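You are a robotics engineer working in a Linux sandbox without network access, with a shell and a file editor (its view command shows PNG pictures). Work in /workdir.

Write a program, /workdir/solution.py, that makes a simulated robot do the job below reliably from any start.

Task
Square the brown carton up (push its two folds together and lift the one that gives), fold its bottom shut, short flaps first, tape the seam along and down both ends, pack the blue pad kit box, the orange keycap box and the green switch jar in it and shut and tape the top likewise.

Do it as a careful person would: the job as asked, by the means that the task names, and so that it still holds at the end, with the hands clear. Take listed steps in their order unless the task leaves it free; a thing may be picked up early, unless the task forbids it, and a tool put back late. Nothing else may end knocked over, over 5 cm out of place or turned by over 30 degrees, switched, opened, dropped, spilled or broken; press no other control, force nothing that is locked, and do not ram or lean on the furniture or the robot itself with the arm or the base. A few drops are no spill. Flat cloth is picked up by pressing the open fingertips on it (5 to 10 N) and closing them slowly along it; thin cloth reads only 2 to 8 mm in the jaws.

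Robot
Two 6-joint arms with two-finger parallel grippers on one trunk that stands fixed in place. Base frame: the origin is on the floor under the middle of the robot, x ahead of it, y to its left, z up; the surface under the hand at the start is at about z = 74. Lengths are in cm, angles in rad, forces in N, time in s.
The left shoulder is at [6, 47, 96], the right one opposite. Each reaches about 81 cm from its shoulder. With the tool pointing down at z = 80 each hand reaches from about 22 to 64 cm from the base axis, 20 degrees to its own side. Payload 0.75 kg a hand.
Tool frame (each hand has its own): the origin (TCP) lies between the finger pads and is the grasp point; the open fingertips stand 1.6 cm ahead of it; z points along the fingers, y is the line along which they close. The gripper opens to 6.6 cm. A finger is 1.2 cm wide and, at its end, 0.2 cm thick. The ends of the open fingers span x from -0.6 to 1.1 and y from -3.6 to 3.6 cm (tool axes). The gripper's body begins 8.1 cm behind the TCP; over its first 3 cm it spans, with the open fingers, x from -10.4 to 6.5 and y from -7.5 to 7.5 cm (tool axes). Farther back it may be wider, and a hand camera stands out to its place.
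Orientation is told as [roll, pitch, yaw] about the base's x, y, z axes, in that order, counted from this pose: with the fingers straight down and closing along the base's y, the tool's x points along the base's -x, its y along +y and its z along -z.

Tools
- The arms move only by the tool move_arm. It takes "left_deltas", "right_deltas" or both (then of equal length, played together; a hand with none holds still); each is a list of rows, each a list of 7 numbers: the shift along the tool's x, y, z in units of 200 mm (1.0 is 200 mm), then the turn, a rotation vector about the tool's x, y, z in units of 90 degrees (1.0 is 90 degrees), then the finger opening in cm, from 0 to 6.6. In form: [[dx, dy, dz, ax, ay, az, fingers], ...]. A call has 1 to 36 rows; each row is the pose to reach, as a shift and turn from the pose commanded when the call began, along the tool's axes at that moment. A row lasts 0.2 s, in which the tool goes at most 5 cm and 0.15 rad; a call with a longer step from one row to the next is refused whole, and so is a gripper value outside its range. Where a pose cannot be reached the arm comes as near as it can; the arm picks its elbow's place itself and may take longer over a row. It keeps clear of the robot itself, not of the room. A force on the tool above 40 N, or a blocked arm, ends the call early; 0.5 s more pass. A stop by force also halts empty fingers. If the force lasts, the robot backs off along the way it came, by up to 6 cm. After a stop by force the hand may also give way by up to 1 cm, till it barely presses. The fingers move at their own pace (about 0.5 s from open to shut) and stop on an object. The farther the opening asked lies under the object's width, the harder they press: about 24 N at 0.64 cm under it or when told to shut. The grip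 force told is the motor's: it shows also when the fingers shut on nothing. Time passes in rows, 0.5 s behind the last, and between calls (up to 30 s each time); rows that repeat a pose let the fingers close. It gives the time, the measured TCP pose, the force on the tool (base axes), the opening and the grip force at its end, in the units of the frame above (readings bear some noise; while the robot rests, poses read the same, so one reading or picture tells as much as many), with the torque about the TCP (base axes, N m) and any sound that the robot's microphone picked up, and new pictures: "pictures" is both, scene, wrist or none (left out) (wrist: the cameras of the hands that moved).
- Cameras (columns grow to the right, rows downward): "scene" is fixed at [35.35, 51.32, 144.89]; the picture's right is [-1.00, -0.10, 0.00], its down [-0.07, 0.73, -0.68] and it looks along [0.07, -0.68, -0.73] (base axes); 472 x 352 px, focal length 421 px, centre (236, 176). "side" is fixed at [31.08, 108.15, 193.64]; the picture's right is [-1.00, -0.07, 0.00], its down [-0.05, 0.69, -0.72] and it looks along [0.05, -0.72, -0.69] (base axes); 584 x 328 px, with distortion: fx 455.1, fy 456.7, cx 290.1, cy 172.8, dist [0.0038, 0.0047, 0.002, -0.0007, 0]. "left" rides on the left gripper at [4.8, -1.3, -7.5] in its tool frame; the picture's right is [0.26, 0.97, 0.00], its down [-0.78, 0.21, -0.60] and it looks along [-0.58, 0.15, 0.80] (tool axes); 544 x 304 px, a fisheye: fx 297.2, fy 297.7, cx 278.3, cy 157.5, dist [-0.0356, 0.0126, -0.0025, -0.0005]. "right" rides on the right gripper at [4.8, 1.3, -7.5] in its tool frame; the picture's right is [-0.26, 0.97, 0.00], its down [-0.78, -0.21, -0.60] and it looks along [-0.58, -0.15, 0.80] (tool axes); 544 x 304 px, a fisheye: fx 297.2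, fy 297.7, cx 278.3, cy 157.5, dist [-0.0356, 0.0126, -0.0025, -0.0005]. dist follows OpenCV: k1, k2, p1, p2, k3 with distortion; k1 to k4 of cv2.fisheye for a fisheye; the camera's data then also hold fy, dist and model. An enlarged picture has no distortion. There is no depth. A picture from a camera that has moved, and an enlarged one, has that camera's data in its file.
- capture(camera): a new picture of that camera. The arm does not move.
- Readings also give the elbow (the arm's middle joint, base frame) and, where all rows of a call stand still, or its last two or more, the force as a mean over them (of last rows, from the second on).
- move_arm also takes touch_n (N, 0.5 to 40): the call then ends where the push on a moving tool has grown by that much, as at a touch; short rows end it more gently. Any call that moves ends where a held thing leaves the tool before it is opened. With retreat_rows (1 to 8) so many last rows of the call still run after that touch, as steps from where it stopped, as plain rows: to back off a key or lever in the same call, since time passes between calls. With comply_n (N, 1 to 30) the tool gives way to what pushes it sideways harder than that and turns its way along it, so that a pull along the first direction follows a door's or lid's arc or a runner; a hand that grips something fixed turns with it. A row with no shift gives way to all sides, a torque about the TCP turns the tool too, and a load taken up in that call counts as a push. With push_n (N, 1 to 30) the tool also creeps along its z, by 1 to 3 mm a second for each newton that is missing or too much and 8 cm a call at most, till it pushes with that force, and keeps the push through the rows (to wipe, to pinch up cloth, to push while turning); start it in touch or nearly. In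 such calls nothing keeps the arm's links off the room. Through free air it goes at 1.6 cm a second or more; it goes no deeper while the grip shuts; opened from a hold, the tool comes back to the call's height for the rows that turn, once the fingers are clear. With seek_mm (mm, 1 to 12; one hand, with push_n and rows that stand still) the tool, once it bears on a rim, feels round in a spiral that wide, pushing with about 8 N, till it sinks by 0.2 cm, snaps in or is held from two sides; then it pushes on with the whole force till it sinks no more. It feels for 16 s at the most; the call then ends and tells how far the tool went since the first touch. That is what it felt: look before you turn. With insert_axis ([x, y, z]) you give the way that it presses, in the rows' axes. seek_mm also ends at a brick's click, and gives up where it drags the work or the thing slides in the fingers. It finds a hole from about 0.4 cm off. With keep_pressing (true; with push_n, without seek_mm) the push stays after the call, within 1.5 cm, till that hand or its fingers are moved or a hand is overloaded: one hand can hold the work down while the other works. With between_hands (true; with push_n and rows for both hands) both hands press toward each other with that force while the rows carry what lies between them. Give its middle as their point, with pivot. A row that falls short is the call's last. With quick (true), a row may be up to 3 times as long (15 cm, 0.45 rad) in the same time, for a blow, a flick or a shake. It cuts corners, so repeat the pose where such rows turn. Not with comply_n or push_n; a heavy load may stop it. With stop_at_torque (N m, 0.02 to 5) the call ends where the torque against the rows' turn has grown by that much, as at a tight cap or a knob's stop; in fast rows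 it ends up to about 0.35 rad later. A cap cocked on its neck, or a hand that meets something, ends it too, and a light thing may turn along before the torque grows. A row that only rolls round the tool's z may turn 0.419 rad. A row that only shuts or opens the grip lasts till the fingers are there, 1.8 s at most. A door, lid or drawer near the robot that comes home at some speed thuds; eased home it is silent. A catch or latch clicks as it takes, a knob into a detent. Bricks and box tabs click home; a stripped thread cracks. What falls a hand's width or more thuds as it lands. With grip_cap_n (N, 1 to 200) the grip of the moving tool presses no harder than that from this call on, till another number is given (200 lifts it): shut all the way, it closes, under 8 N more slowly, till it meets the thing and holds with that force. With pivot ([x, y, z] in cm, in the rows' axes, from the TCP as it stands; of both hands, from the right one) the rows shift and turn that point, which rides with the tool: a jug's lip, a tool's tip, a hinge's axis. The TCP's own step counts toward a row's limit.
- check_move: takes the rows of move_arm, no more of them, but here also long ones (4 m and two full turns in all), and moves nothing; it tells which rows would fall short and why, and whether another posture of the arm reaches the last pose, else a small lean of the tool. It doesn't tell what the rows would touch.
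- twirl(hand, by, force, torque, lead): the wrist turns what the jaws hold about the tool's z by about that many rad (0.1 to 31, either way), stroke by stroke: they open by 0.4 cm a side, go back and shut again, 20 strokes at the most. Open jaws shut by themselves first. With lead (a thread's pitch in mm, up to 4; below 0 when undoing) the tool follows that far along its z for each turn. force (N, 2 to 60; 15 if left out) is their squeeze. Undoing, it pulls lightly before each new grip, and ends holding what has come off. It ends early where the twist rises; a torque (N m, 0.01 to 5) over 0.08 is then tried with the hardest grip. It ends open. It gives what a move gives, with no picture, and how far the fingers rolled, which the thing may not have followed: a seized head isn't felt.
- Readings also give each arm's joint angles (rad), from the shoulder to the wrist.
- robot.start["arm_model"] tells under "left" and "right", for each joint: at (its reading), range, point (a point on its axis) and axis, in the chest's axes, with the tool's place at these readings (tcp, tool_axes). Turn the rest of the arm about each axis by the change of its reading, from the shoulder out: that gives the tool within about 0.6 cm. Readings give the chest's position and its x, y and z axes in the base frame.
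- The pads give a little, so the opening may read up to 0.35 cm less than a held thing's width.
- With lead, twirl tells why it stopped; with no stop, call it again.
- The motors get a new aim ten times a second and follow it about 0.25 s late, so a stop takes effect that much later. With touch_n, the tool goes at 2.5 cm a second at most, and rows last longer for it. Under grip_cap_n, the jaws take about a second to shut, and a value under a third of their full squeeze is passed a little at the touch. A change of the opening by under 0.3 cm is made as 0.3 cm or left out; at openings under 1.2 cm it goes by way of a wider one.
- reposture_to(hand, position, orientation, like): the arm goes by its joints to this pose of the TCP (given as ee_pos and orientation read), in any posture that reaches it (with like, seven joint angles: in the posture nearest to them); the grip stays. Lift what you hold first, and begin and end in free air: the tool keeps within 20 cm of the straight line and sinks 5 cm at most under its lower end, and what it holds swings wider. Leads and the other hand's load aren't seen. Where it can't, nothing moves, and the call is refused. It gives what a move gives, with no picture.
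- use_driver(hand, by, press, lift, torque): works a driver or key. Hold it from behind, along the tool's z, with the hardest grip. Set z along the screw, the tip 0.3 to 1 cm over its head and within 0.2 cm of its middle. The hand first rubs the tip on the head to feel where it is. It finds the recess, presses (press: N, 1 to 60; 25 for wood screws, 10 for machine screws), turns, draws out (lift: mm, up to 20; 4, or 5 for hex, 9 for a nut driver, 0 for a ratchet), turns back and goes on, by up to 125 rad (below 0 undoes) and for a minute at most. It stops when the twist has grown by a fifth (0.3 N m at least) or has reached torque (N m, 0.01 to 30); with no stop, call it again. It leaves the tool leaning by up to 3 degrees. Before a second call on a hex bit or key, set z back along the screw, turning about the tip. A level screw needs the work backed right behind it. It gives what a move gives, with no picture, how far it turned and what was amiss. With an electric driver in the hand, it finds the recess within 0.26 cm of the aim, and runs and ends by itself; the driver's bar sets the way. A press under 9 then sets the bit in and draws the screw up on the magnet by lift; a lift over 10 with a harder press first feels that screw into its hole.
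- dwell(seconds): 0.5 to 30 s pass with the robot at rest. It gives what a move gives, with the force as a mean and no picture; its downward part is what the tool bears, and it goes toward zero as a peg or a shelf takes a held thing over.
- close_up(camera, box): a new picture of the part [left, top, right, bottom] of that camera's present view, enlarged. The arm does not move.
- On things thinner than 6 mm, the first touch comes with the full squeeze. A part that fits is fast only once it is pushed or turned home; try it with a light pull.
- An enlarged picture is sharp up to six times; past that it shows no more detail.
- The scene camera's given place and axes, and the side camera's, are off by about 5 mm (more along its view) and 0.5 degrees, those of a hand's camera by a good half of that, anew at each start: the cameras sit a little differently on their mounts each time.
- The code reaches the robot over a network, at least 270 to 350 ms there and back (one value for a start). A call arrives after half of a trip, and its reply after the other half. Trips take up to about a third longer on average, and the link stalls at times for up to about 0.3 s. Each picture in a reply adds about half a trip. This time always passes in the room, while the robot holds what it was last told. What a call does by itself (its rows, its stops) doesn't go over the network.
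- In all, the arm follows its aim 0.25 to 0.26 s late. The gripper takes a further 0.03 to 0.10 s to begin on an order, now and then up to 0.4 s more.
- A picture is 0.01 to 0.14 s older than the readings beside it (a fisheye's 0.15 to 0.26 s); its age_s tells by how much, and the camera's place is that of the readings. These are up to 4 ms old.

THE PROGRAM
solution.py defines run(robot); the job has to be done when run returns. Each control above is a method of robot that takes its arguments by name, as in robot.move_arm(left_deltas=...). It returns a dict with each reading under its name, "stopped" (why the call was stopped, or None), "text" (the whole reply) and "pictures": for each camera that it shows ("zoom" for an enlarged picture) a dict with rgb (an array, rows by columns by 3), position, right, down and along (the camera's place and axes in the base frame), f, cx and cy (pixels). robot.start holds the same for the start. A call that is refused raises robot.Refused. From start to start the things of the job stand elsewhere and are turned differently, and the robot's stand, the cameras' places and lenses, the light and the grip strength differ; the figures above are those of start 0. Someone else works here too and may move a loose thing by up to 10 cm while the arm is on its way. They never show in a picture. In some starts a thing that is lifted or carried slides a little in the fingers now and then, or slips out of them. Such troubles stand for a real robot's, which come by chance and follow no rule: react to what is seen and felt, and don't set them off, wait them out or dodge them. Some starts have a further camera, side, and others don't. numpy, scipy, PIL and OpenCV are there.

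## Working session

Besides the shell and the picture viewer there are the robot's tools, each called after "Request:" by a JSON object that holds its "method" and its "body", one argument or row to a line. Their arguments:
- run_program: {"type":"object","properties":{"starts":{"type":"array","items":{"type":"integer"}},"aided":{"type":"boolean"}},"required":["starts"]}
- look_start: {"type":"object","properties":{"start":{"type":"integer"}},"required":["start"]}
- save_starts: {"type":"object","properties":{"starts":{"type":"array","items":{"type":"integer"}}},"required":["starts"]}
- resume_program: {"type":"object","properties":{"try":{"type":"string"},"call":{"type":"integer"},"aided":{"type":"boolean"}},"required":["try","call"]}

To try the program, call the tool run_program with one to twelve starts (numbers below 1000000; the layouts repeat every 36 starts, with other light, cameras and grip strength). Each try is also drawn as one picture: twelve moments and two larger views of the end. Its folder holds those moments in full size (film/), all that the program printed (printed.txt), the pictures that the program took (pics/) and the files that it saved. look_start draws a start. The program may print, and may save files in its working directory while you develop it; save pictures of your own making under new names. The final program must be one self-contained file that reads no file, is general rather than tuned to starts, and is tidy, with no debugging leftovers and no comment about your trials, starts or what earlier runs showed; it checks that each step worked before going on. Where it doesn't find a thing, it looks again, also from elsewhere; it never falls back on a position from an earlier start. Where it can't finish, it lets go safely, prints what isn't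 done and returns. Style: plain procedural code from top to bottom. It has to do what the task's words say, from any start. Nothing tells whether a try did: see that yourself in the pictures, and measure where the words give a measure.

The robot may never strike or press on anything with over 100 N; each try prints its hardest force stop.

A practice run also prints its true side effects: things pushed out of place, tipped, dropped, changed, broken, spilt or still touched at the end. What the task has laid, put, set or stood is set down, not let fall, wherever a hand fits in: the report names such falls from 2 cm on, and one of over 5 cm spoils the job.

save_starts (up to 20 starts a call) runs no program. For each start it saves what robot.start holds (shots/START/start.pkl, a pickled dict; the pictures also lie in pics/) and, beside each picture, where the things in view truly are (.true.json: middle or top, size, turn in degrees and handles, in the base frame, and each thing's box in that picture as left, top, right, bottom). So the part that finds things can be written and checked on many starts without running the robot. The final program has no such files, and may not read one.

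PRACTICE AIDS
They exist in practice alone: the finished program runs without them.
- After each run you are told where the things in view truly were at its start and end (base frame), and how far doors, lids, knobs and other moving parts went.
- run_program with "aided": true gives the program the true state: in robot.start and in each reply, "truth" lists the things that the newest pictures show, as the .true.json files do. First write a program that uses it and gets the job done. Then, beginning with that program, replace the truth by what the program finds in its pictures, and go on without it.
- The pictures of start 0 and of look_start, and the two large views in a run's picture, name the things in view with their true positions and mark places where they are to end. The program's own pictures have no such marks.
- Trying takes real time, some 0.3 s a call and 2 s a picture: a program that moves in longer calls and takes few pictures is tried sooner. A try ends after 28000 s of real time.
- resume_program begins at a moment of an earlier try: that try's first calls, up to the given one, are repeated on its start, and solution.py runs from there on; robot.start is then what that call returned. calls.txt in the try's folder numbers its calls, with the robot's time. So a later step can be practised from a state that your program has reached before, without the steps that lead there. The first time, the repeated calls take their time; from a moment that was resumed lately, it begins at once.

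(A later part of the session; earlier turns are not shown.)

Request:
{"method": "run_program", "body": {
  "starts": [1],
  "aided": true
}}

```text
start 1: the program ran to its end; ended at 2 s after 5 calls; force stops 0; side effects: none; picture: runs/003_start1/film.png
truly, at the start (base frame, cm): brown carton middle [46.6, -10.5, 74.2], turned -107.0 degrees; blue pad kit box middle [38.6, 10.1, 75.9], turned 55.0 degrees; brown carton inside top [42.4, -9.2, 81.8], turned -107.0 degrees; orange keycap box middle [48.8, 17.7, 75.3], turned -93.0 degrees; green switch jar middle [59.0, 9.5, 76.2], turned -95.0 degrees; brown carton front bottom flap middle [38.2, -7.8, 74.2], turned to 0.0 degrees (shut 90.0, open 0.0); brown carton back bottom flap middle [33.7, -22.1, 75.1], turned to 0.0 degrees (shut 90.0, open 0.0); brown carton left bottom flap middle [39.6, -4.6, 74.8], turned to 0.0 degrees (shut 90.0, open 0.0); brown carton right bottom flap middle [33.0, -25.6, 74.4], turned to -0.0 degrees (shut 90.0, open 0.0); brown carton back wall middle [42.2, -24.8, 75.1], turned to 178.0 degrees (shut 90.0, open 0.0); brown carton left wall middle [47.7, -7.1, 74.8], turned to 2.0 degrees (shut 90.0, open 0.0); brown carton right wall middle [41.1, -28.2, 74.4], turned to 2.0 degrees (shut 90.0, open 0.0); brown carton front top flap middle [55.1, -13.1, 74.2], turned to 0.0 degrees (shut 90.0, open 0.0); brown carton left top flap middle [55.8, -9.7, 74.8], turned to 0.0 degrees (shut 90.0, open 0.0); brown carton back top flap middle [50.6, -27.4, 75.1], turned to 0.0 degrees (shut 90.0, open 0.0); brown carton right top flap middle [49.2, -30.7, 74.4], turned to -0.0 degrees (shut 90.0, open 0.0)
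truly, at the end (base frame, cm): brown carton middle [46.6, -10.5, 74.2], turned -107.0 degrees; blue pad kit box middle [38.6, 10.1, 75.9], turned 55.0 degrees; brown carton inside top [42.4, -9.2, 81.8], turned -107.0 degrees; orange keycap box middle [48.8, 17.7, 75.3], turned -93.0 degrees; green switch jar middle [59.0, 9.5, 76.2], turned -95.0 degrees; brown carton front bottom flap middle [38.2, -7.8, 74.2], turned to 0.0 degrees (shut 90.0, open 0.0); brown carton back bottom flap middle [33.7, -22.1, 75.1], turned to 0.0 degrees (shut 90.0, open 0.0); brown carton left bottom flap middle [39.6, -4.6, 74.8], turned to 0.0 degrees (shut 90.0, open 0.0); brown carton right bottom flap middle [33.0, -25.6, 74.4], turned to -0.0 degrees (shut 90.0, open 0.0); brown carton back wall middle [42.2, -24.8, 75.1], turned to 178.0 degrees (shut 90.0, open 0.0); brown carton left wall middle [47.7, -7.1, 74.8], turned to 2.0 degrees (shut 90.0, open 0.0); brown carton right wall middle [41.1, -28.2, 74.4], turned to 2.0 degrees (shut 90.0, open 0.0); brown carton front top flap middle [55.1, -13.1, 74.2], turned to 0.0 degrees (shut 90.0, open 0.0); brown carton left top flap middle [55.8, -9.7, 74.8], turned to 0.0 degrees (shut 90.0, open 0.0); brown carton back top flap middle [50.6, -27.4, 75.1], turned to 0.0 degrees (shut 90.0, open 0.0); brown carton right top flap middle [49.2, -30.7, 74.4], turned to -0.0 degrees (shut 90.0, open 0.0)
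truly, parts that move: brown carton front bottom flap turns from 90 (shut) to 0 (open) degrees: 0 at the start, 0 to 0 on the way, 0 at the end; brown carton back bottom flap turns from 90 (shut) to 0 (open) degrees: 0 at the start, 0 to 0 on the way, 0 at the end; brown carton left bottom flap turns from 90 (shut) to 0 (open) degrees: 0 at the start, 0 to 0 on the way, 0 at the end; brown carton right bottom flap turns from 90 (shut) to 0 (open) degrees: -0 at the start, -0 to -0 on the way, -0 at the end; brown carton back wall turns from 90 (shut) to 0 (open) degrees: 178 at the start, 178 to 178 on the way, 178 at the end; brown carton left wall turns from 90 (shut) to 0 (open) degrees: 2 at the start, 2 to 2 on the way, 2 at the end; brown carton right wall turns from 90 (shut) to 0 (open) degrees: 2 at the start, 2 to 2 on the way, 2 at the end; brown carton front top flap turns from 90 (shut) to 0 (open) degrees: 0 at the start, 0 to 0 on the way, 0 at the end
 2.6], 'yaw': -93.0, 'tilt': 0, 'foot_top_z': [74.0, 76.6]}, {'name': 'green switch jar', 'centre': [59.0, 9.5, 76.2], 'size': [5.0, 5.0, 4.5], 'yaw': -95.0, 'tilt': 0, 'foot_top_z': [74.0, 78.5]}, {'name': 'brown carton front bottom flap', 'centre': [38.2, -7.8, 74.2], 'handles': [[36.4, -3.5, 74.2]], 'moves': 'turns', 'axis': [0.3, 0.95, 0.0], 'pivot': [41.8, -9.0, 74.2], 'now': 0.0, 'shut_open': [90.0, 0.0]}, {'name': 'brown carton back bottom flap', 'centre': [33.7, -22.1, 75.1], 'handles': [[29.8, -24.7, 75.1]], 'moves': 'turns', 'axis': [-0.3, -0.95, 0.0], 'pivot': [37.3, -23.3, 75.1], 'now': 0.0, 'shut_open': [90.0, 0.0]}, {'name': 'brown carton left bottom flap', 'centre': [39.6, -4.6, 74.8], 'handles': [[36.0, -6.0, 74.9]], 'moves': 'turns', 'axis': [-0.3, -0.95, 0.03], 'pivot': [43.2, -5.7, 74.8],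 'now': 0.0, 'shut_open': [90.0, 0.0]}, {'name': 'brown carton right bottom flap', 'centre': [33.0, -25.6, 74.4], 'handles': [[30.9, -22.4, 74.4]], 'moves': 'turns', 'axis': [0.3, 0.95, -0.03], 'pivot': [36.7, -26.8, 74.4], 'now': -0.0, 'shut_open': [90.0, 0.0]}, {'name': 'brown carton back wall', 'centre': [42.2, -24.8, 75.1], 'moves': 'turns', 'axis': [-0.95, 0.3, 0.0], 'pivot': [38.9, -35.3, 74.9], 'now': 178.0, 'shut_open': [90.0, 0.0]}, {'name': 'brown carton left wall', 'centre': [47.7, -7.1, 74.8], 'moves': 'turns', 'axis': [-0.95, 0.3, 0.0], 'pivot': [45.4, -14.3, 74.9], 'now': 2.0, 'shut_open': [90.0, 0.0]}, {'name': 'brown carton right wall', 'centre': [41.1, -28.2, 74.4], 'moves': 'turns', 'axis': [-0.95, 0.3, 0.0], 'pivot': [43.4, -21.0, 74.3], 'now': 2.0, 'shut_open': [90.0, 0.0]}, {'name': 'brown carton front top flap', 'centre': [55.1, -13.1, 74.2], 'handles': [[58.0, -14.0, 74.2]], 'moves': 'turns', 'axis': [-0.3, -0.95, 0.0], 'pivot': [51.5, -12.0, 74.2], 'now': 0.0, 'shut_open': [90.0, 0.0]}, {'name': 'brown carton left top flap', 'centre': [55.8, -9.7, 74.8], 'handles': [[58.6, -10.6, 74.8]], 'moves': 'turns', 'axis': [0.3, 0.95, -0.03], 'pivot': [52.1, -8.5, 74.8], 'now': 0.0, 'shut_open': [90.0, 0.0]}, {'name': 'brown carton back top flap', 'centre': [50.6, -27.4, 75.1], 'handles': [[53.5, -28.3, 75.1]], 'moves': 'turns', 'axis': [0.3, 0.95, 0.0], 'pivot': [47.0, -26.3, 75.1], 'now': 0.0, 'shut_open': [90.0, 0.0]}, {'name': 'brown carton right top flap', 'centre': [49.2, -30.7, 74.4], 'handles': [[52.1, -31.6, 74.4]], 'moves': 'turns', 'axis': [-0.3, -0.95, 0.03], 'pivot': [45.6, -29.5, 74.4], 'now': -0.0, 'shut_open': [90.0, 0.0]}]
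```

```bash
cd /workdir; ls -R runs | head -60; head -c 700 runs/003_start1/printed.txt; cat runs/003_start1/calls.txt; cat runs/003_start1/pics/001*.json | head -c 1500
```

```text
runs:
003_start1

runs/003_start1:
calls.txt
film
film.png
pics
printed.txt
solution.py

runs/003_start1/film:
00_0s.png
01_0s.png
02_0s.png
03_0s.png
04_0s.png
05_0s.png
06_2s.png
07_2s.png
08_2s.png
09_2s.png
10_2s.png
11_2s.png

runs/003_start1/pics:
000_left.json
000_left.png
000_right.json
000_right.png
000_scene.json
000_scene.png
000_side.json
000_side.png
001_zoom.json
001_zoom.png
002_zoom.json
002_zoom.png
003_zoom.json
003_zoom.png
004_zoom.json
004_zoom.png
005_zoom.json
005_zoom.png
['Refused', 'start']
<class 'list'>
[{'name': 'brown carton', 'centre': [46.6, -10.5, 74.2], 'size': [22.0, 10.1, 0.4], 'yaw': -107.0, 'tilt': 0, 'foot_top_z': [74.0, 74.3]}, {'name': 'blue pad kit box', 'centre': [38.6, 10.1, 75.9], 'size': [13.0, 5.4, 3.8], 'yaw': 55.0, 'tilt': 0, 'foot_top_z': [74.0, 77.8]}, {'name': 'brown carton inside', 'top': [42.4, -9.2, 81.8], 'size': [20.8, 13.8], 'yaw': -107.0}, {'name': 'orange keycap box', 'centre': [48.8, 17.7, 75.3], 'size': [12.0, 4.8, 2.6], 'yaw': -93.0, 'tilt': 0, 'foot_top_z': [74.0, 76.6]}, {'name': 'green switch jar', 'centre': [59.0, 9.5, 76.2], 'size': [5.0, 5.0, 4.5], 'yaw': -95.0, 'tilt': 0, 'foot_top_z': [74.0, 78.5]}, {'name': 'bro1 0.2 s close_up
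2 0.7 s close_up
3 1.2 s close_up
4 1.7 s close_up
5 2.2 s close_up
{"position": [10.91, -65.82, 143.51], "right": [0.7973, -0.6036, 0.0], "down": [-0.4076, -0.5384, -0.7376], "along": [0.4452, 0.5881, -0.6752], "f": 756.5, "cx": 102.8, "cy": 244.1, "age_s": 0.065}
```

```bash
cd /workdir && cat > mont.py <<'E'
import sys
from PIL import Image, ImageDraw
def mont(files,out='v/m.png',cols=3,scale=1.0):
    ims=[Image.open(f).convert('RGB') for f in files]
    if scale!=1: ims=[i.resize((int(i.size[0]*scale),int(i.size[1]*scale)),Image.LANCZOS) for i in ims]
    W=max(i.size[0] for i in ims);H=max(i.size[1] for i in ims)
    cols=min(cols,len(ims))
    M=Image.new('RGB',(W*cols,H*((len(ims)+cols-1)//cols)))
    for k,i in enumerate(ims):
        ImageDraw.Draw(i).text((2,2),files[k].split('/')[-1][:-4],fill=(0,255,255))
        M.paste(i,((k%cols)*W,(k//cols)*H))
    M.save(out)
if __name__=='__main__':
    mont(sys.argv[3:],cols=int(sys.argv[1]),scale=float(sys.argv[2]))
E
python3 mont.py 3 1.3 runs/003_start1/pics/00[1-5]_zoom.png
```

```text
(no output)
```

View /workdir/v/m.png

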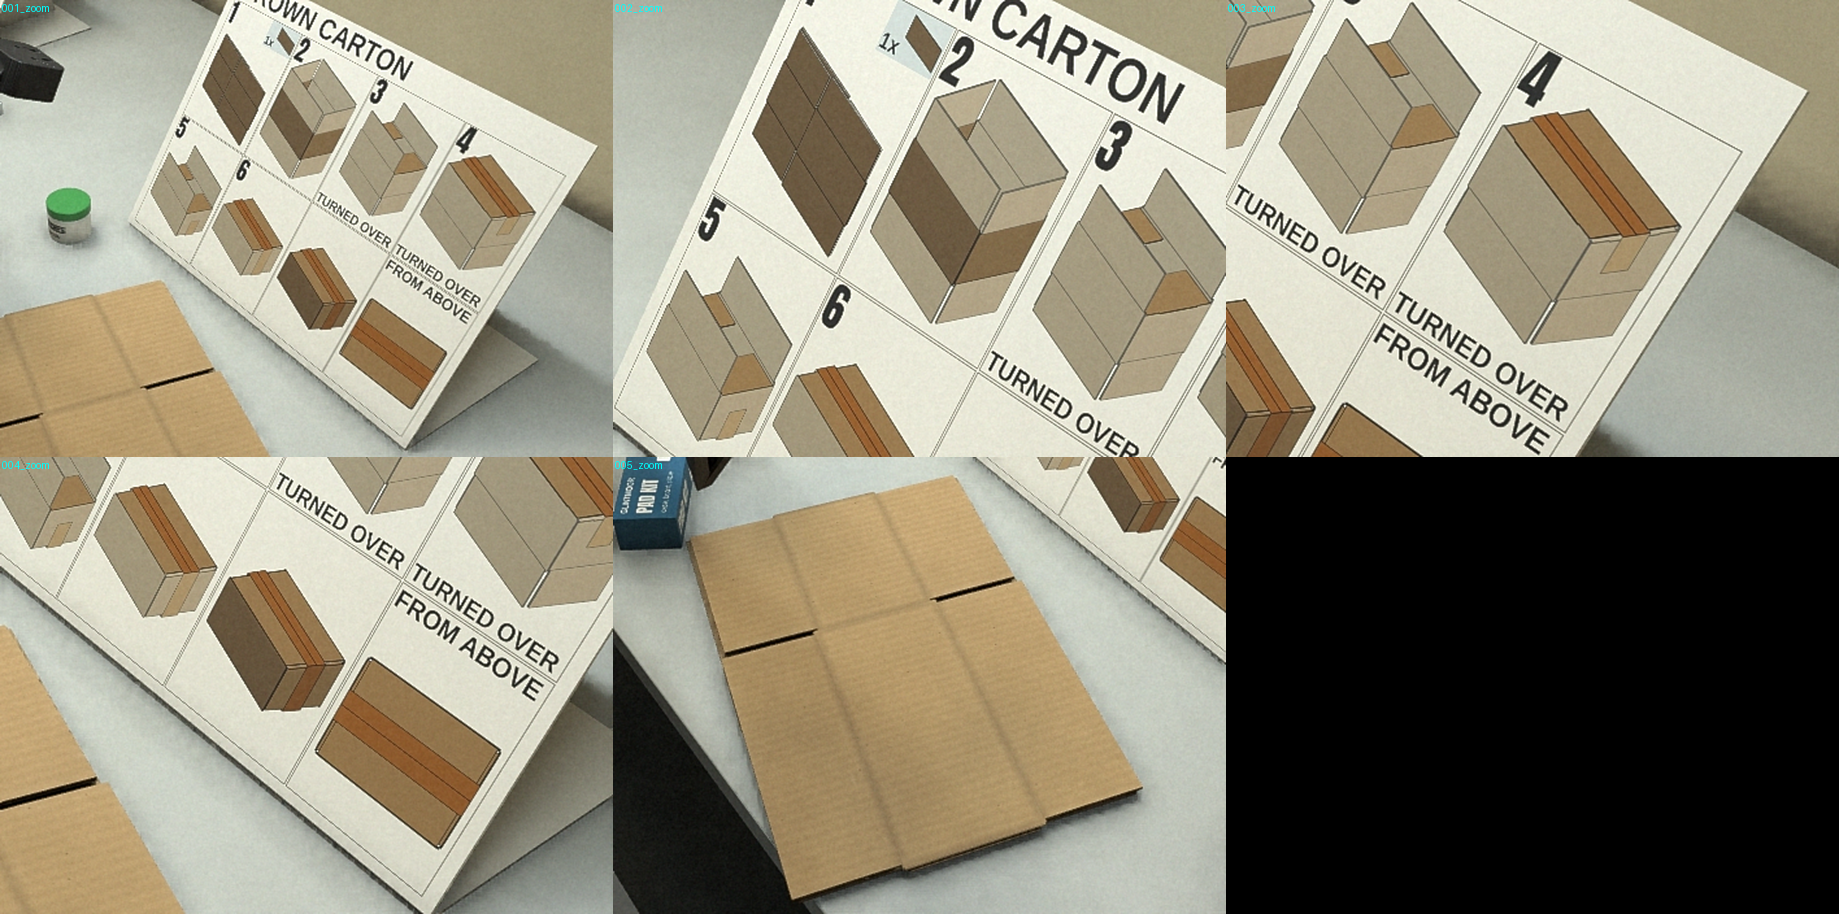

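```bash
cd /workdir && python3 -c "
import numpy,scipy,cv2,PIL;print(numpy.__version__,scipy.__version__,cv2.__version__,PIL.__version__)"; python3 -c "import matplotlib"
cat > solution.py <<'E'
import numpy as np, os
def run(robot):
    print(os.getcwd())
    r=robot.close_up(camera='scene',box=[20,40,180,160])
    r=robot.close_up(camera='scene',box=[30,70,110,130])
    r=robot.close_up(camera='scene',box=[270,90,440,220])
    r=robot.move_arm(right_deltas=[[0,0,-0.1*i/4,0,0,0,6.6] for i in range(1,5)],left_deltas=[[0,0,0,0,0,0,0]]*4,pictures='none')
    print(r['text']); print(list(r))
    r=robot.close_up(camera='scene',box=[270,90,440,220])
    r=robot.check_move(right_deltas=[[0,0,-0.1,0,0,0,6.6],[-2,0,0,0,0,0,6.6]])
    print(r['text']); print(list(r))
E
```

```text
2.3.5 1.16.1 4.12.0 12.3.0Traceback (most recent call last):
  File "<string>", line 1, in <module>
    import matplotlib
ModuleNotFoundError: No module named 'matplotlib'
```

Request:
{"method": "run_program", "body": {
  "starts": [8],
  "aided": true
}}

```text
start 8: the program ran to its end; ended at 4 s after 6 calls; force stops 0; side effects: none; picture: runs/004_start8/film.png
truly, at the start (base frame, cm): brown carton middle [37.8, -6.9, 74.2], turned -85.0 degrees; blue pad kit box middle [25.6, 20.2, 75.9], turned -115.0 degrees; brown carton inside top [33.3, -7.3, 81.8], turned -85.0 degrees; orange keycap box middle [39.9, 13.1, 75.3], turned -15.0 degrees; green switch jar middle [51.8, 12.1, 76.2], turned -82.0 degrees; brown carton left wall middle [37.4, -3.4, 74.8], turned to 2.0 degrees (shut 90.0, open 0.0); brown carton left bottom flap middle [29.0, -4.1, 74.8], turned to 0.0 degrees (shut 90.0, open 0.0); brown carton front bottom flap middle [28.9, -7.7, 74.2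], turned to 0.0 degrees (shut 90.0, open 0.0); brown carton back wall middle [39.1, -21.8, 75.1], turned to 178.0 degrees (shut 90.0, open 0.0); brown carton back bottom flap middle [30.3, -22.6, 75.1], turned to 0.0 degrees (shut 90.0, open 0.0); brown carton left top flap middle [45.9, -2.6, 74.8], turned to 0.0 degrees (shut 90.0, open 0.0); brown carton front top flap middle [46.6, -6.1, 74.2], turned to 0.0 degrees (shut 90.0, open 0.0); brown carton right bottom flap middle [31.0, -26.1, 74.4], turned to -0.0 degrees (shut 90.0, open 0.0); brown carton back top flap middle [48.0, -21.0, 75.1], turned to 0.0 degrees (shut 90.0, open 0.0); leaflet middle [63.2, -13.3, 87.3], turned -90.0 degrees; green plug middle [38.4, 43.5, 74.5], turned -90.0 degrees
truly, at the end (base frame, cm): brown carton middle [37.8, -6.9, 74.2], turned -85.0 degrees; blue pad kit box middle [25.6, 20.2, 75.9], turned -115.0 degrees; brown carton inside top [33.3, -7.3, 81.8], turned -85.0 degrees; orange keycap box middle [39.9, 13.1, 75.3], turned -15.0 degrees; green switch jar middle [51.8, 12.1, 76.2], turned -82.0 degrees; brown carton left wall middle [37.4, -3.4, 74.8], turned to 2.0 degrees (shut 90.0, open 0.0); brown carton left bottom flap middle [29.0, -4.1, 74.8], turned to 0.0 degrees (shut 90.0, open 0.0); brown carton front bottom flap middle [28.9, -7.7, 74.2], turned to 0.0 degrees (shut 90.0, open 0.0); brown carton back wall middle [39.1, -21.8, 75.1], turned to 178.0 degrees (shut 90.0, open 0.0); brown carton back bottom flap middle [30.3, -22.6, 75.1], turned to 0.0 degrees (shut 90.0, open 0.0); brown carton left top flap middle [45.9, -2.6, 74.8], turned to 0.0 degrees (shut 90.0, open 0.0); brown carton front top flap middle [46.6, -6.1, 74.2], turned to 0.0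 degrees (shut 90.0, open 0.0); brown carton right bottom flap middle [31.0, -26.1, 74.4], turned to -0.0 degrees (shut 90.0, open 0.0); brown carton back top flap middle [48.0, -21.0, 75.1], turned to 0.0 degrees (shut 90.0, open 0.0); leaflet middle [63.2, -13.3, 87.3], turned -90.0 degrees; green plug middle [38.4, 43.5, 74.5], turned -90.0 degrees
truly, parts that move: brown carton left wall turns from 90 (shut) to 0 (open) degrees: 2 at the start, 2 to 2 on the way, 2 at the end; brown carton left bottom flap turns from 90 (shut) to 0 (open) degrees: 0 at the start, 0 to 0 on the way, 0 at the end; brown carton front bottom flap turns from 90 (shut) to 0 (open) degrees: 0 at the start, 0 to 0 on the way, 0 at the end; brown carton back wall turns from 90 (shut) to 0 (open) degrees: 178 at the start, 178 to 178 on the way, 178 at the end; brown carton back bottom flap turns from 90 (shut) to 0 (open) degrees: 0 at the start, 0 to 0 on the way, 0 at the end; brown carton left top flap turns from 90 (shut) to 0 (open) degrees: 0 at the start, 0 to 0 on the way, 0 at the end; brown carton front top flap turns from 90 (shut) to 0 (open) degrees: 0 at the start, 0 to 0 on the way, 0 at the end; brown carton right bottom flap turns from 90 (shut) to 0 (open) degrees: -0 at the start, -0 to -0 on the way, -0 at the end
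/workdir/runs/004_start8
clock: 2.9
left_ee_pos: [31.23, 16.64, 103.76]
left_orientation: [0.017, 0.016, -0.004]
left_ft_force: [-2.5, 3.0, -0.8]
left_torque: [-0.06, -0.12, -0.01]
left_opening: 0.0
left_grasp_force: 26.4
left_joint angles: [0.876, 0.136, 0.0, 1.475, 0.002, 1.555, 0.873]
left_elbow: [12.4, 39.28, 124.91]
right_ee_pos: [33.7, -10.22, 105.6]
right_orientation: [-0.017, 0.014, 0.005]
right_ft_force: [-7.3, -10.2, -6.9]
right_torque: [0.09, -0.06, 0.02]
right_opening: 6.61
right_grasp_force: 0.1
right_joint angles: [0.925, 0.384, 0.0, 1.056, 0.002, 1.726, 0.918]
right_elbow: [16.12, -33.62, 121.6]
left joints allow a turn about the tool's z of: [3.84, -2.094]
right joints allow a turn about the tool's z of: [2.094, -3.84]
chest position: [0.0, -0.02, 95.99]
chest axes: [[1.0, 0.0, 0.0], [0.0, 1.0, 0.0], [0.0, 0.0, 1.0]]
['stopped', 'text', 'clock', 'left_ee_pos', 'left_orientation', 'left_ft_force', 'left_torque', 'left_opening', 'left_grasp_force', 'left_joint angles', 'left_elbow', 'right_ee_pos', 'right_orientation', 'right_ft_force', 'right_torque', 'right_opening', 'right_grasp_force', 'right_joint angles', 'right_elbow', "left joints allow a turn about the tool's z of", "right joints allow a turn about the tool's z of", 'chest position', 'chest axes', 'truth', 'pictures']
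right hand would fall short: row 2 (row 2: the arm is stretched; short by 32.0 cm and 0.0 rad; no clear posture reaches the last pose from here)
['stopped', 'text', 'right hand would fall short', 'truth', 'pictures']
```

```bash
cd /workdir && python3 mont.py 2 1.7 runs/004_start8/pics/00[1-5]_zoom.png
```

```text
(no output)
```

View /workdir/v/m.png

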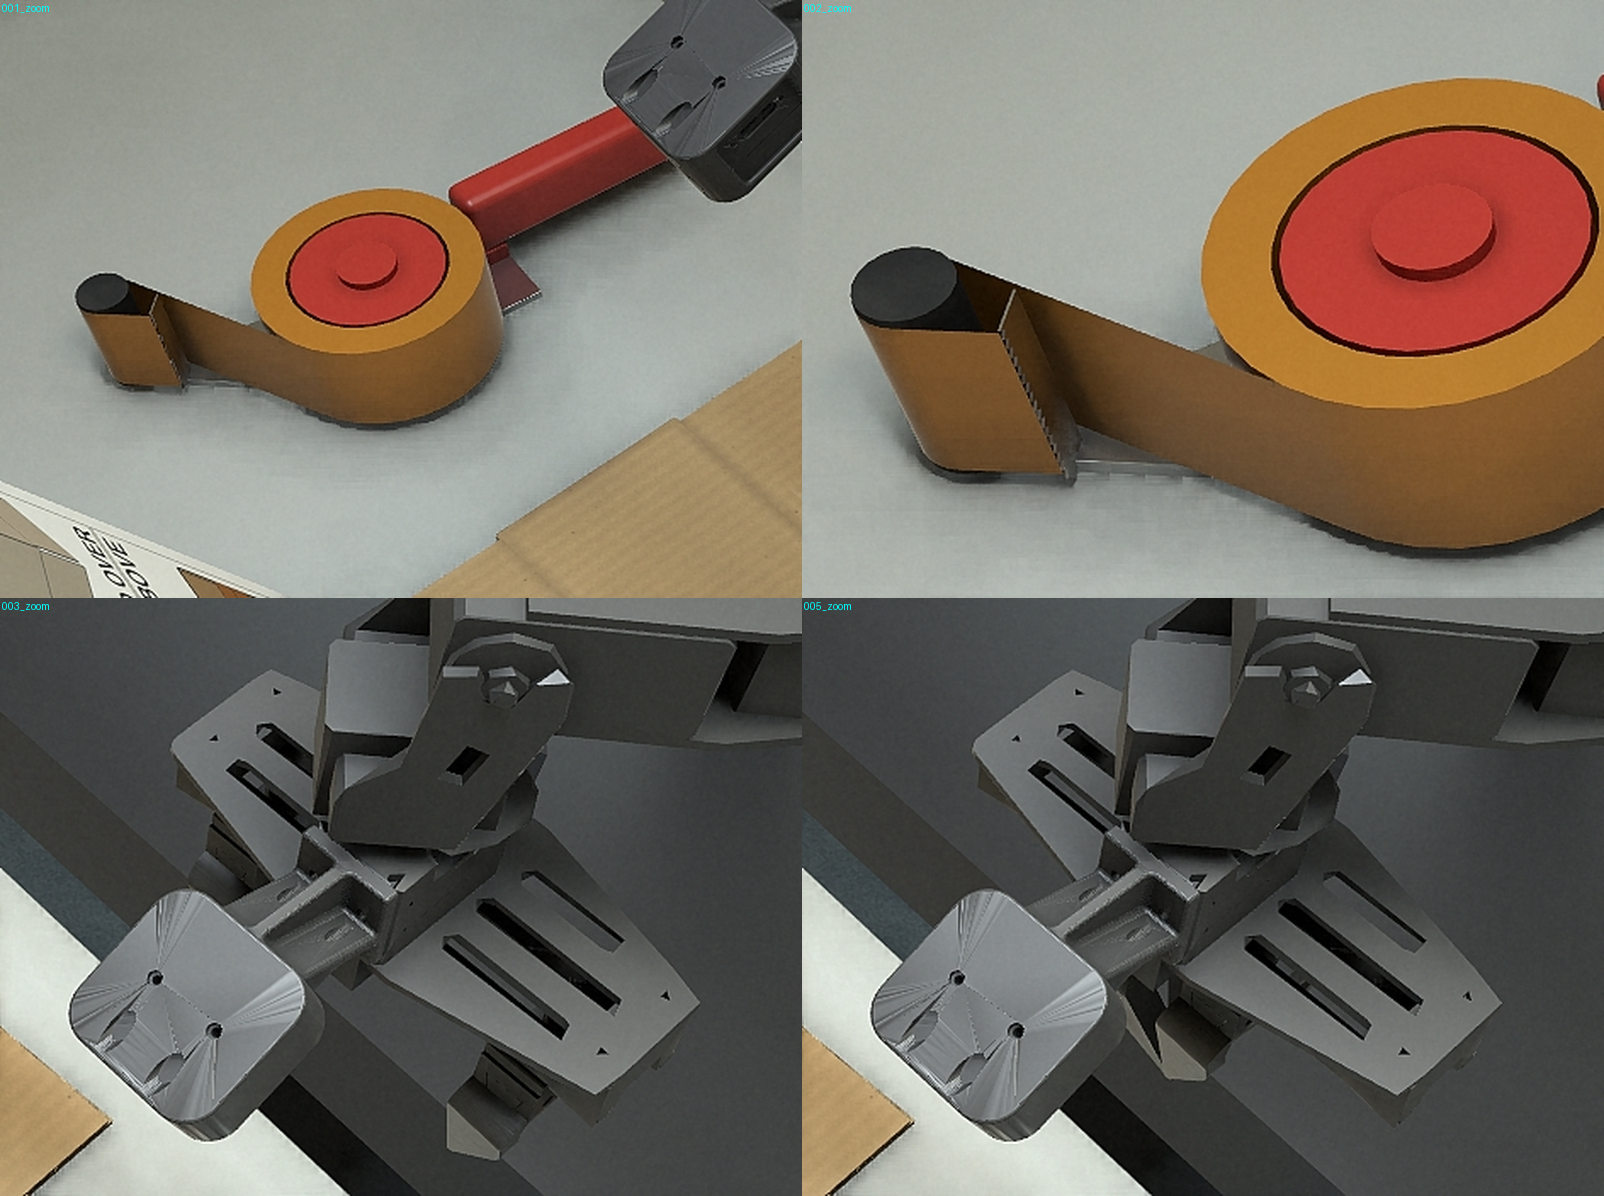

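```bash
cd /workdir
cat > lib.py <<'E'
import numpy as np
from scipy.spatial.transform import Rotation as Rot

TABLE = 74.0
OPEN = 6.6
TIP = 1.6
HANDS = ('left', 'right')
UP = np.array([0.0, 0.0, 1.0])
DOWN_AXES = np.diag([-1.0, 1.0, -1.0])
S = {}


def vec(*a):
    return np.array(a, float)


def unit(v):
    v = np.asarray(v, float)
    return v / np.linalg.norm(v)


def turn(axis, deg):
    return Rot.from_rotvec(unit(axis) * np.radians(deg)).as_matrix()


def axes(z, y=None, x=None):
    z = unit(z)
    if y is not None:
        x = unit(np.cross(y, z))
    y = unit(np.cross(z, x))
    return np.column_stack([np.cross(y, z), y, z])


def pose(hand):
    r = S['reply']
    return vec(*r[hand + '_ee_pos']), Rot.from_euler('xyz', r[hand + '_orientation']).as_matrix() @ DOWN_AXES


def begin(robot):
    S['robot'] = robot
    S['reply'] = robot.start
    S['cmd'] = {h: pose(h) for h in HANDS}
    S['grip'] = {h: min(OPEN, max(0, robot.start[h + '_opening'])) for h in HANDS}


def blend(a, b, t):
    rv = Rot.from_matrix(a[1].T @ b[1]).as_rotvec()
    return a[0] + t * (b[0] - a[0]), a[1] @ Rot.from_rotvec(t * rv).as_matrix()


def gap(a, b):
    return np.linalg.norm(a[0] - b[0]), Rot.from_matrix(a[1].T @ b[1]).magnitude()


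def move(left=None, right=None, step=3.0, spin=0.12, **opts):
    """Paths are lists of (position, axes, opening); None keeps the value."""
    paths = {h: (p if isinstance(p, list) else [p]) for h, p in (('left', left), ('right', right)) if p is not None}
    rows = {h: [] for h in paths}
    last = {h: (*S['cmd'][h], S['grip'][h]) for h in paths}
    for i in range(max(len(p) for p in paths.values())):
        goal = {}
        for h, p in paths.items():
            w = tuple(p[min(i, len(p) - 1)]) + (None, None)
            goal[h] = tuple(last[h][k] if w[k] is None else w[k] for k in range(3))
        n = 1
        for h in paths:
            d, a = gap(last[h], goal[h])
            n = max(n, int(np.ceil(d / step - 1e-6)), int(np.ceil(a / spin - 1e-6)))
        for h in paths:
            rows[h] += [(*blend(last[h], goal[h], k / n), goal[h][2]) for k in range(1, n + 1)]
        last = goal
    total = len(next(iter(rows.values())))
    for i in range(0, total, 36):
        args = {}
        for h in paths:
            p0, r0 = S['cmd'][h]
            args[h + '_deltas'] = [[*map(float, r0.T @ (p - p0) / 20), *map(float, Rot.from_matrix(r0.T @ r).as_rotvec() / (np.pi / 2)), float(g)]
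                                   for p, r, g in rows[h][i:i + 36]]
        reply = S['reply'] = S['robot'].move_arm(**args, **opts)
        for h in paths:
            p, r, g = rows[h][i:i + 36][-1]
            S['cmd'][h] = pose(h) if reply['stopped'] else (p, r)
            S['grip'][h] = g
        if reply['stopped']:
            print('STOP', reply['stopped'])
            return reply['stopped']
    return None


def joints(hand, p, r):
    """Joint angles (waist, shoulder, elbow, forearm roll, wrist, tool roll) and wrist distance."""
    side = 1 if hand == 'left' else -1
    w = p - 20.0 * r[:, 2] - vec(6, 47 * side, 96)
    az = np.arctan2(w[1], w[0])
    d = np.linalg.norm(w)
    a, b = 30.58, 30.0
    dc = min(d, a + b - 1e-3)
    lean = np.pi / 2 - np.arcsin(w[2] / d) - np.arccos((a * a + dc * dc - b * b) / (2 * a * dc))
    bend = np.pi - np.arccos((a * a + b * b - dc * dc) / (2 * a * b))
    fore = Rot.from_euler('ZY', [az, lean + bend - np.pi / 2]).as_matrix()
    m = fore.T @ np.column_stack([r[:, 2], r[:, 1], -r[:, 0]])
    q = Rot.from_matrix(m).as_euler('XYX')
    return vec(-side * az, lean - 0.196, bend + 0.196, -side * q[0], q[1], -side * q[2]), d
E
cat > dev.py <<'E'
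import numpy as np, pickle, os
from PIL import Image
from lib import *
np.set_printoptions(precision=2, suppress=True, linewidth=200)
N=[0]
LOG=[None]
def log(*a):
    if LOG[0] is None: LOG[0]=open('log.txt','w')
    print(*a,file=LOG[0],flush=True)
def proj(c,p):
    d=np.asarray(p,float)-c['position']
    z=d@c['along']
    return np.array([c['cx']+c['f']*(d@c['right'])/z,c['cy']+c['f']*(d@c['down'])/z]),z
CAM={}
def save(pic,name):
    N[0]+=1
    Image.fromarray(pic['rgb']).save(f's{N[0]:02d}_{name}.png')
def zoom(name,p,half=25,cam='scene'):
    rb=S['robot']
    if cam not in CAM:
        CAM[cam]=rb.start['pictures'].get(cam) or rb.capture(camera=cam)['pictures'][cam]
    c=CAM[cam]; u,z=proj(c,p); H,W=c['rgb'].shape[:2]
    h=min(half*c['f']/z,H/2); w=h*W/H
    u[0]=np.clip(u[0],w,W-w); u[1]=np.clip(u[1],h,H-h)
    r=rb.close_up(camera=cam,box=[int(u[0]-w),int(u[1]-h),int(u[0]+w),int(u[1]+h)])
    save(r['pictures']['zoom'],name)
    S['truth']=r.get('truth')
    return r
def shot(name,cam='scene'):
    r=S['robot'].capture(camera=cam)
    save(r['pictures'][cam],name)
    S['truth']=r.get('truth')
    return r
def truth(r=None):
    t=(r or S['reply']).get('truth') or []
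    return {x['name']:x for x in t}
def tr(name='',r=None):
    T=truth(r); s=name+': '
    if 'brown carton' in T:
        t=T['brown carton']; s+=f"C{t['centre']} y{t['yaw']} t{t['tilt']} "
    for n,t in sorted(T.items()):
        if 'now' in t:
            w=n.split()[2:]
            s+=f"{w[0][:2]}{w[1][0].upper()}={t['now']:.0f} "
    if 'red tape gun' in T:
        t=T['red tape gun']; s+=f"gun{t['centre']} y{t['yaw']} t{t['tilt']} h{t.get('handles')}"
    log(s)
def st(name='',hands=HANDS):
    r=S['reply']
    for h in hands:
        p,R=pose(h); c=S['cmd'][h]
        log(f"  {name} t={r['clock']} {h[0]} p={p} err={p-c[0]} rot={np.degrees(Rot.from_matrix(R@c[1].T).as_rotvec()).round(1)} F={r[h+'_ft_force']} o={r[h+'_opening']} g={r[h+'_grasp_force']}")
E
cat > solution.py <<'E'
import sys; sys.path.insert(0,'/workdir')
from dev import *
def run(robot):
    begin(robot)
    c=robot.start['pictures']['scene']
    log(c['position'],c['along'])
    P=vec(38,-12,92)
    v=unit(P-c['position'])
    move(left=(vec(30,30,105),None))
    z=unit(np.cross(v,UP))
    if z[0]<0: z=-z
    out=[]
    for nm,R,g in (('yview',axes(z,y=v),6.6),('xview',axes(z,x=v),6.6),('xview0',axes(z,x=v),0)):
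        move(right=(P+6*z,R,g)); st(nm)
        log(S['reply']['right_joint angles'], joints('right',*pose('right')))
        r=zoom(nm,P,12); out.append((r['pictures']['zoom'],pose('right')))
        r=zoom(nm,P+3*z,7); out.append((r['pictures']['zoom'],pose('right')))
    log(S['reply']['left_joint angles'], joints('left',*pose('left')))
    move(left=(vec(30,20,100),axes((0.5,0.2,-1),y=(1,1,0))))
    log(S['reply']['left_joint angles'], joints('left',*pose('left')))
    pickle.dump(out,open('o.pkl','wb'))
E
cat > last.sh <<'E'
#!/bin/bash
# usage: last.sh cols scale [glob]
cd /workdir; d=$(ls -d runs/*/ | sort -V | tail -1); echo $d; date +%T; cat $d/log.txt 2>/dev/null
ls $d/s${3:-[0-9]*}.png >/dev/null 2>&1 && python3 mont.py ${1:-3} ${2:-1} $d/s${3:-[0-9]*}.png
tail -1 $d/calls.txt
E
chmod +x last.sh
```

```text
(no output)
```

Request:
{"method": "run_program", "body": {
  "starts": [32],
  "aided": true
}}

```text
start 32: the program ran to its end; ended at 16 s after 11 calls; force stops 0; side effects: none; picture: runs/005_start32/film.png
truly, at the start (base frame, cm): brown carton middle [37.3, -4.0, 74.2], turned -90.0 degrees; blue pad kit box middle [28.5, 14.5, 75.9], turned 125.0 degrees; brown carton inside top [32.8, -4.0, 81.8], turned -90.0 degrees; orange keycap box middle [40.9, 19.8, 75.3], turned 77.0 degrees; green switch jar middle [50.3, 19.0, 76.2], turned -90.0 degrees; brown carton left wall middle [37.3, -0.5, 74.8], turned to 2.0 degrees (shut 90.0, open 0.0); brown carton front bottom flap middle [28.4, -4.0, 74.2], turned to 0.0 degrees (shut 90.0, open 0.0); brown carton left bottom flap middle [28.8, -0.5, 74.8], turned to 0.0 degrees (shut 90.0, open 0.0); brown carton back wall middle [37.3, -19.0, 75.1], turned to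 178.0 degrees (shut 90.0, open 0.0); brown carton back bottom flap middle [28.4, -19.0, 75.1], turned to 0.0 degrees (shut 90.0, open 0.0); brown carton front top flap middle [46.2, -4.0, 74.2], turned to 0.0 degrees (shut 90.0, open 0.0); brown carton left top flap middle [45.8, -0.5, 74.8], turned to 0.0 degrees (shut 90.0, open 0.0); brown carton right wall middle [37.3, -22.5, 74.4], turned to 2.0 degrees (shut 90.0, open 0.0); brown carton back top flap middle [46.2, -19.0, 75.1], turned to 0.0 degrees (shut 90.0, open 0.0); brown carton right bottom flap middle [28.8, -22.5, 74.4], turned to -0.0 degrees (shut 90.0, open 0.0); brown carton right top flap middle [45.8, -22.5, 74.4], turned to -0.0 degrees (shut 90.0, open 0.0)
truly, at the end (base frame, cm): brown carton middle [37.3, -4.0, 74.2], turned -90.0 degrees; blue pad kit box middle [28.5, 14.5, 75.9], turned 125.0 degrees; brown carton inside top [32.8, -4.0, 81.8], turned -90.0 degrees; orange keycap box middle [40.9, 19.8, 75.3], turned 77.0 degrees; green switch jar middle [50.3, 19.0, 76.2], turned -90.0 degrees; brown carton back top flap middle [46.2, -19.0, 75.1], turned to 0.0 degrees (shut 90.0, open 0.0); brown carton back wall middle [37.3, -19.0, 75.1], turned to 178.0 degrees (shut 90.0, open 0.0); brown carton right top flap middle [45.8, -22.5, 74.4], turned to -0.0 degrees (shut 90.0, open 0.0); brown carton right wall middle [37.3, -22.5, 74.4], turned to 2.0 degrees (shut 90.0, open 0.0); brown carton front top flap middle [46.2, -4.0, 74.2], turned to 0.0 degrees (shut 90.0, open 0.0); brown carton left top flap middle [45.8, -0.5, 74.8], turned to 0.0 degrees (shut 90.0, open 0.0); brown carton back bottom flap middle [28.4, -19.0, 75.1], turned to 0.0 degrees (shut 90.0, open 0.0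); brown carton left wall middle [37.3, -0.5, 74.8], turned to 2.0 degrees (shut 90.0, open 0.0); brown carton right bottom flap middle [28.8, -22.5, 74.4], turned to -0.0 degrees (shut 90.0, open 0.0); leaflet middle [68.3, -10.0, 87.3], turned -90.0 degrees; brown carton front bottom flap middle [28.4, -4.0, 74.2], turned to 0.0 degrees (shut 90.0, open 0.0)
truly, parts that move: brown carton left wall turns from 90 (shut) to 0 (open) degrees: 2 at the start, 2 to 2 on the way, 2 at the end; brown carton front bottom flap turns from 90 (shut) to 0 (open) degrees: 0 at the start, 0 to 0 on the way, 0 at the end; brown carton left bottom flap turns from 90 (shut) to 0 (open) degrees: 0 at the start, 0 to 0 on the way, 0 at the end; brown carton back wall turns from 90 (shut) to 0 (open) degrees: 178 at the start, 178 to 178 on the way, 178 at the end; brown carton back bottom flap turns from 90 (shut) to 0 (open) degrees: 0 at the start, 0 to 0 on the way, 0 at the end; brown carton front top flap turns from 90 (shut) to 0 (open) degrees: 0 at the start, 0 to 0 on the way, 0 at the end; brown carton left top flap turns from 90 (shut) to 0 (open) degrees: 0 at the start, 0 to 0 on the way, 0 at the end; brown carton right wall turns from 90 (shut) to 0 (open) degrees: 2 at the start, 2 to 2 on the way, 2 at the end
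```

```bash
cd /workdir && ./last.sh 3 1.3
```

```text
runs/005_start32/
16:52:26
[ 20.43 -60.67 146.47] [ 0.29  0.63 -0.73]
  yview t=5.3 l p=[ 30.07  29.86 104.89] err=[ 0.07 -0.14 -0.11] rot=[-0.1  0.3  0.1] F=[4.4, -4.4, 2.7] o=6.6 g=0.0
  yview t=5.3 r p=[ 43.55 -13.7   92.49] err=[-0.09  0.34  0.49] rot=[ 1.   0.5 -0. ] F=[0.4, 1.2, 2.6] o=6.6 g=0.1
[1.133, 0.709, 0.0, 1.693, -1.628, 1.499, 1.604] (array([ 1.13,  0.71,  1.69, -1.63,  1.5 ,  1.6 ]), np.float64(44.38217557748345))
  xview t=9.9 l p=[ 30.05  29.9  104.86] err=[ 0.05 -0.1  -0.14] rot=[-0.1  0.3  0.1] F=[3.8, -4.3, 1.9] o=6.6 g=0.0
  xview t=9.9 r p=[ 43.58 -13.78  92.41] err=[-0.06  0.26  0.41] rot=[-6.4  2.4 -0.2] F=[-2.7, -6.4, 2.8] o=6.6 g=0.0
[1.131, 0.714, 0.0, 1.695, -1.637, 1.508, 3.051] (array([ 1.13,  0.72,  1.69, -1.64,  1.51,  3.05]), np.float64(44.39188017255634))
  xview0 t=12.6 l p=[ 30.03  29.87 104.87] err=[ 0.03 -0.13 -0.13] rot=[-0.1  0.3  0.1] F=[2.8, -3.6, 2.2] o=6.6 g=0.0
  xview0 t=12.6 r p=[ 43.6  -13.76  92.43] err=[-0.04  0.28  0.43] rot=[-5.8  2.2 -0. ] F=[-1.8, -3.2, 3.2] o=0.0 g=23.4
[1.131, 0.716, 0.0, 1.695, -1.639, 1.508, 3.061] (array([ 1.13,  0.71,  1.69, -1.64,  1.51,  3.06]), np.float64(44.36678265637451))
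[0.618, -0.194, 0.0, 1.824, 0.002, 1.538, 0.618] (array([ 0.62, -0.19,  1.82,  0.  ,  1.54,  0.62]), np.float64(41.641516931979034))
[1.107, -0.026, 0.0, 1.871, -0.513, 1.285, 0.531] (array([ 1.11, -0.03,  1.87, -0.51,  1.28,  0.53]), np.float64(40.54919294408676))
11 16.1 s move_arm
```

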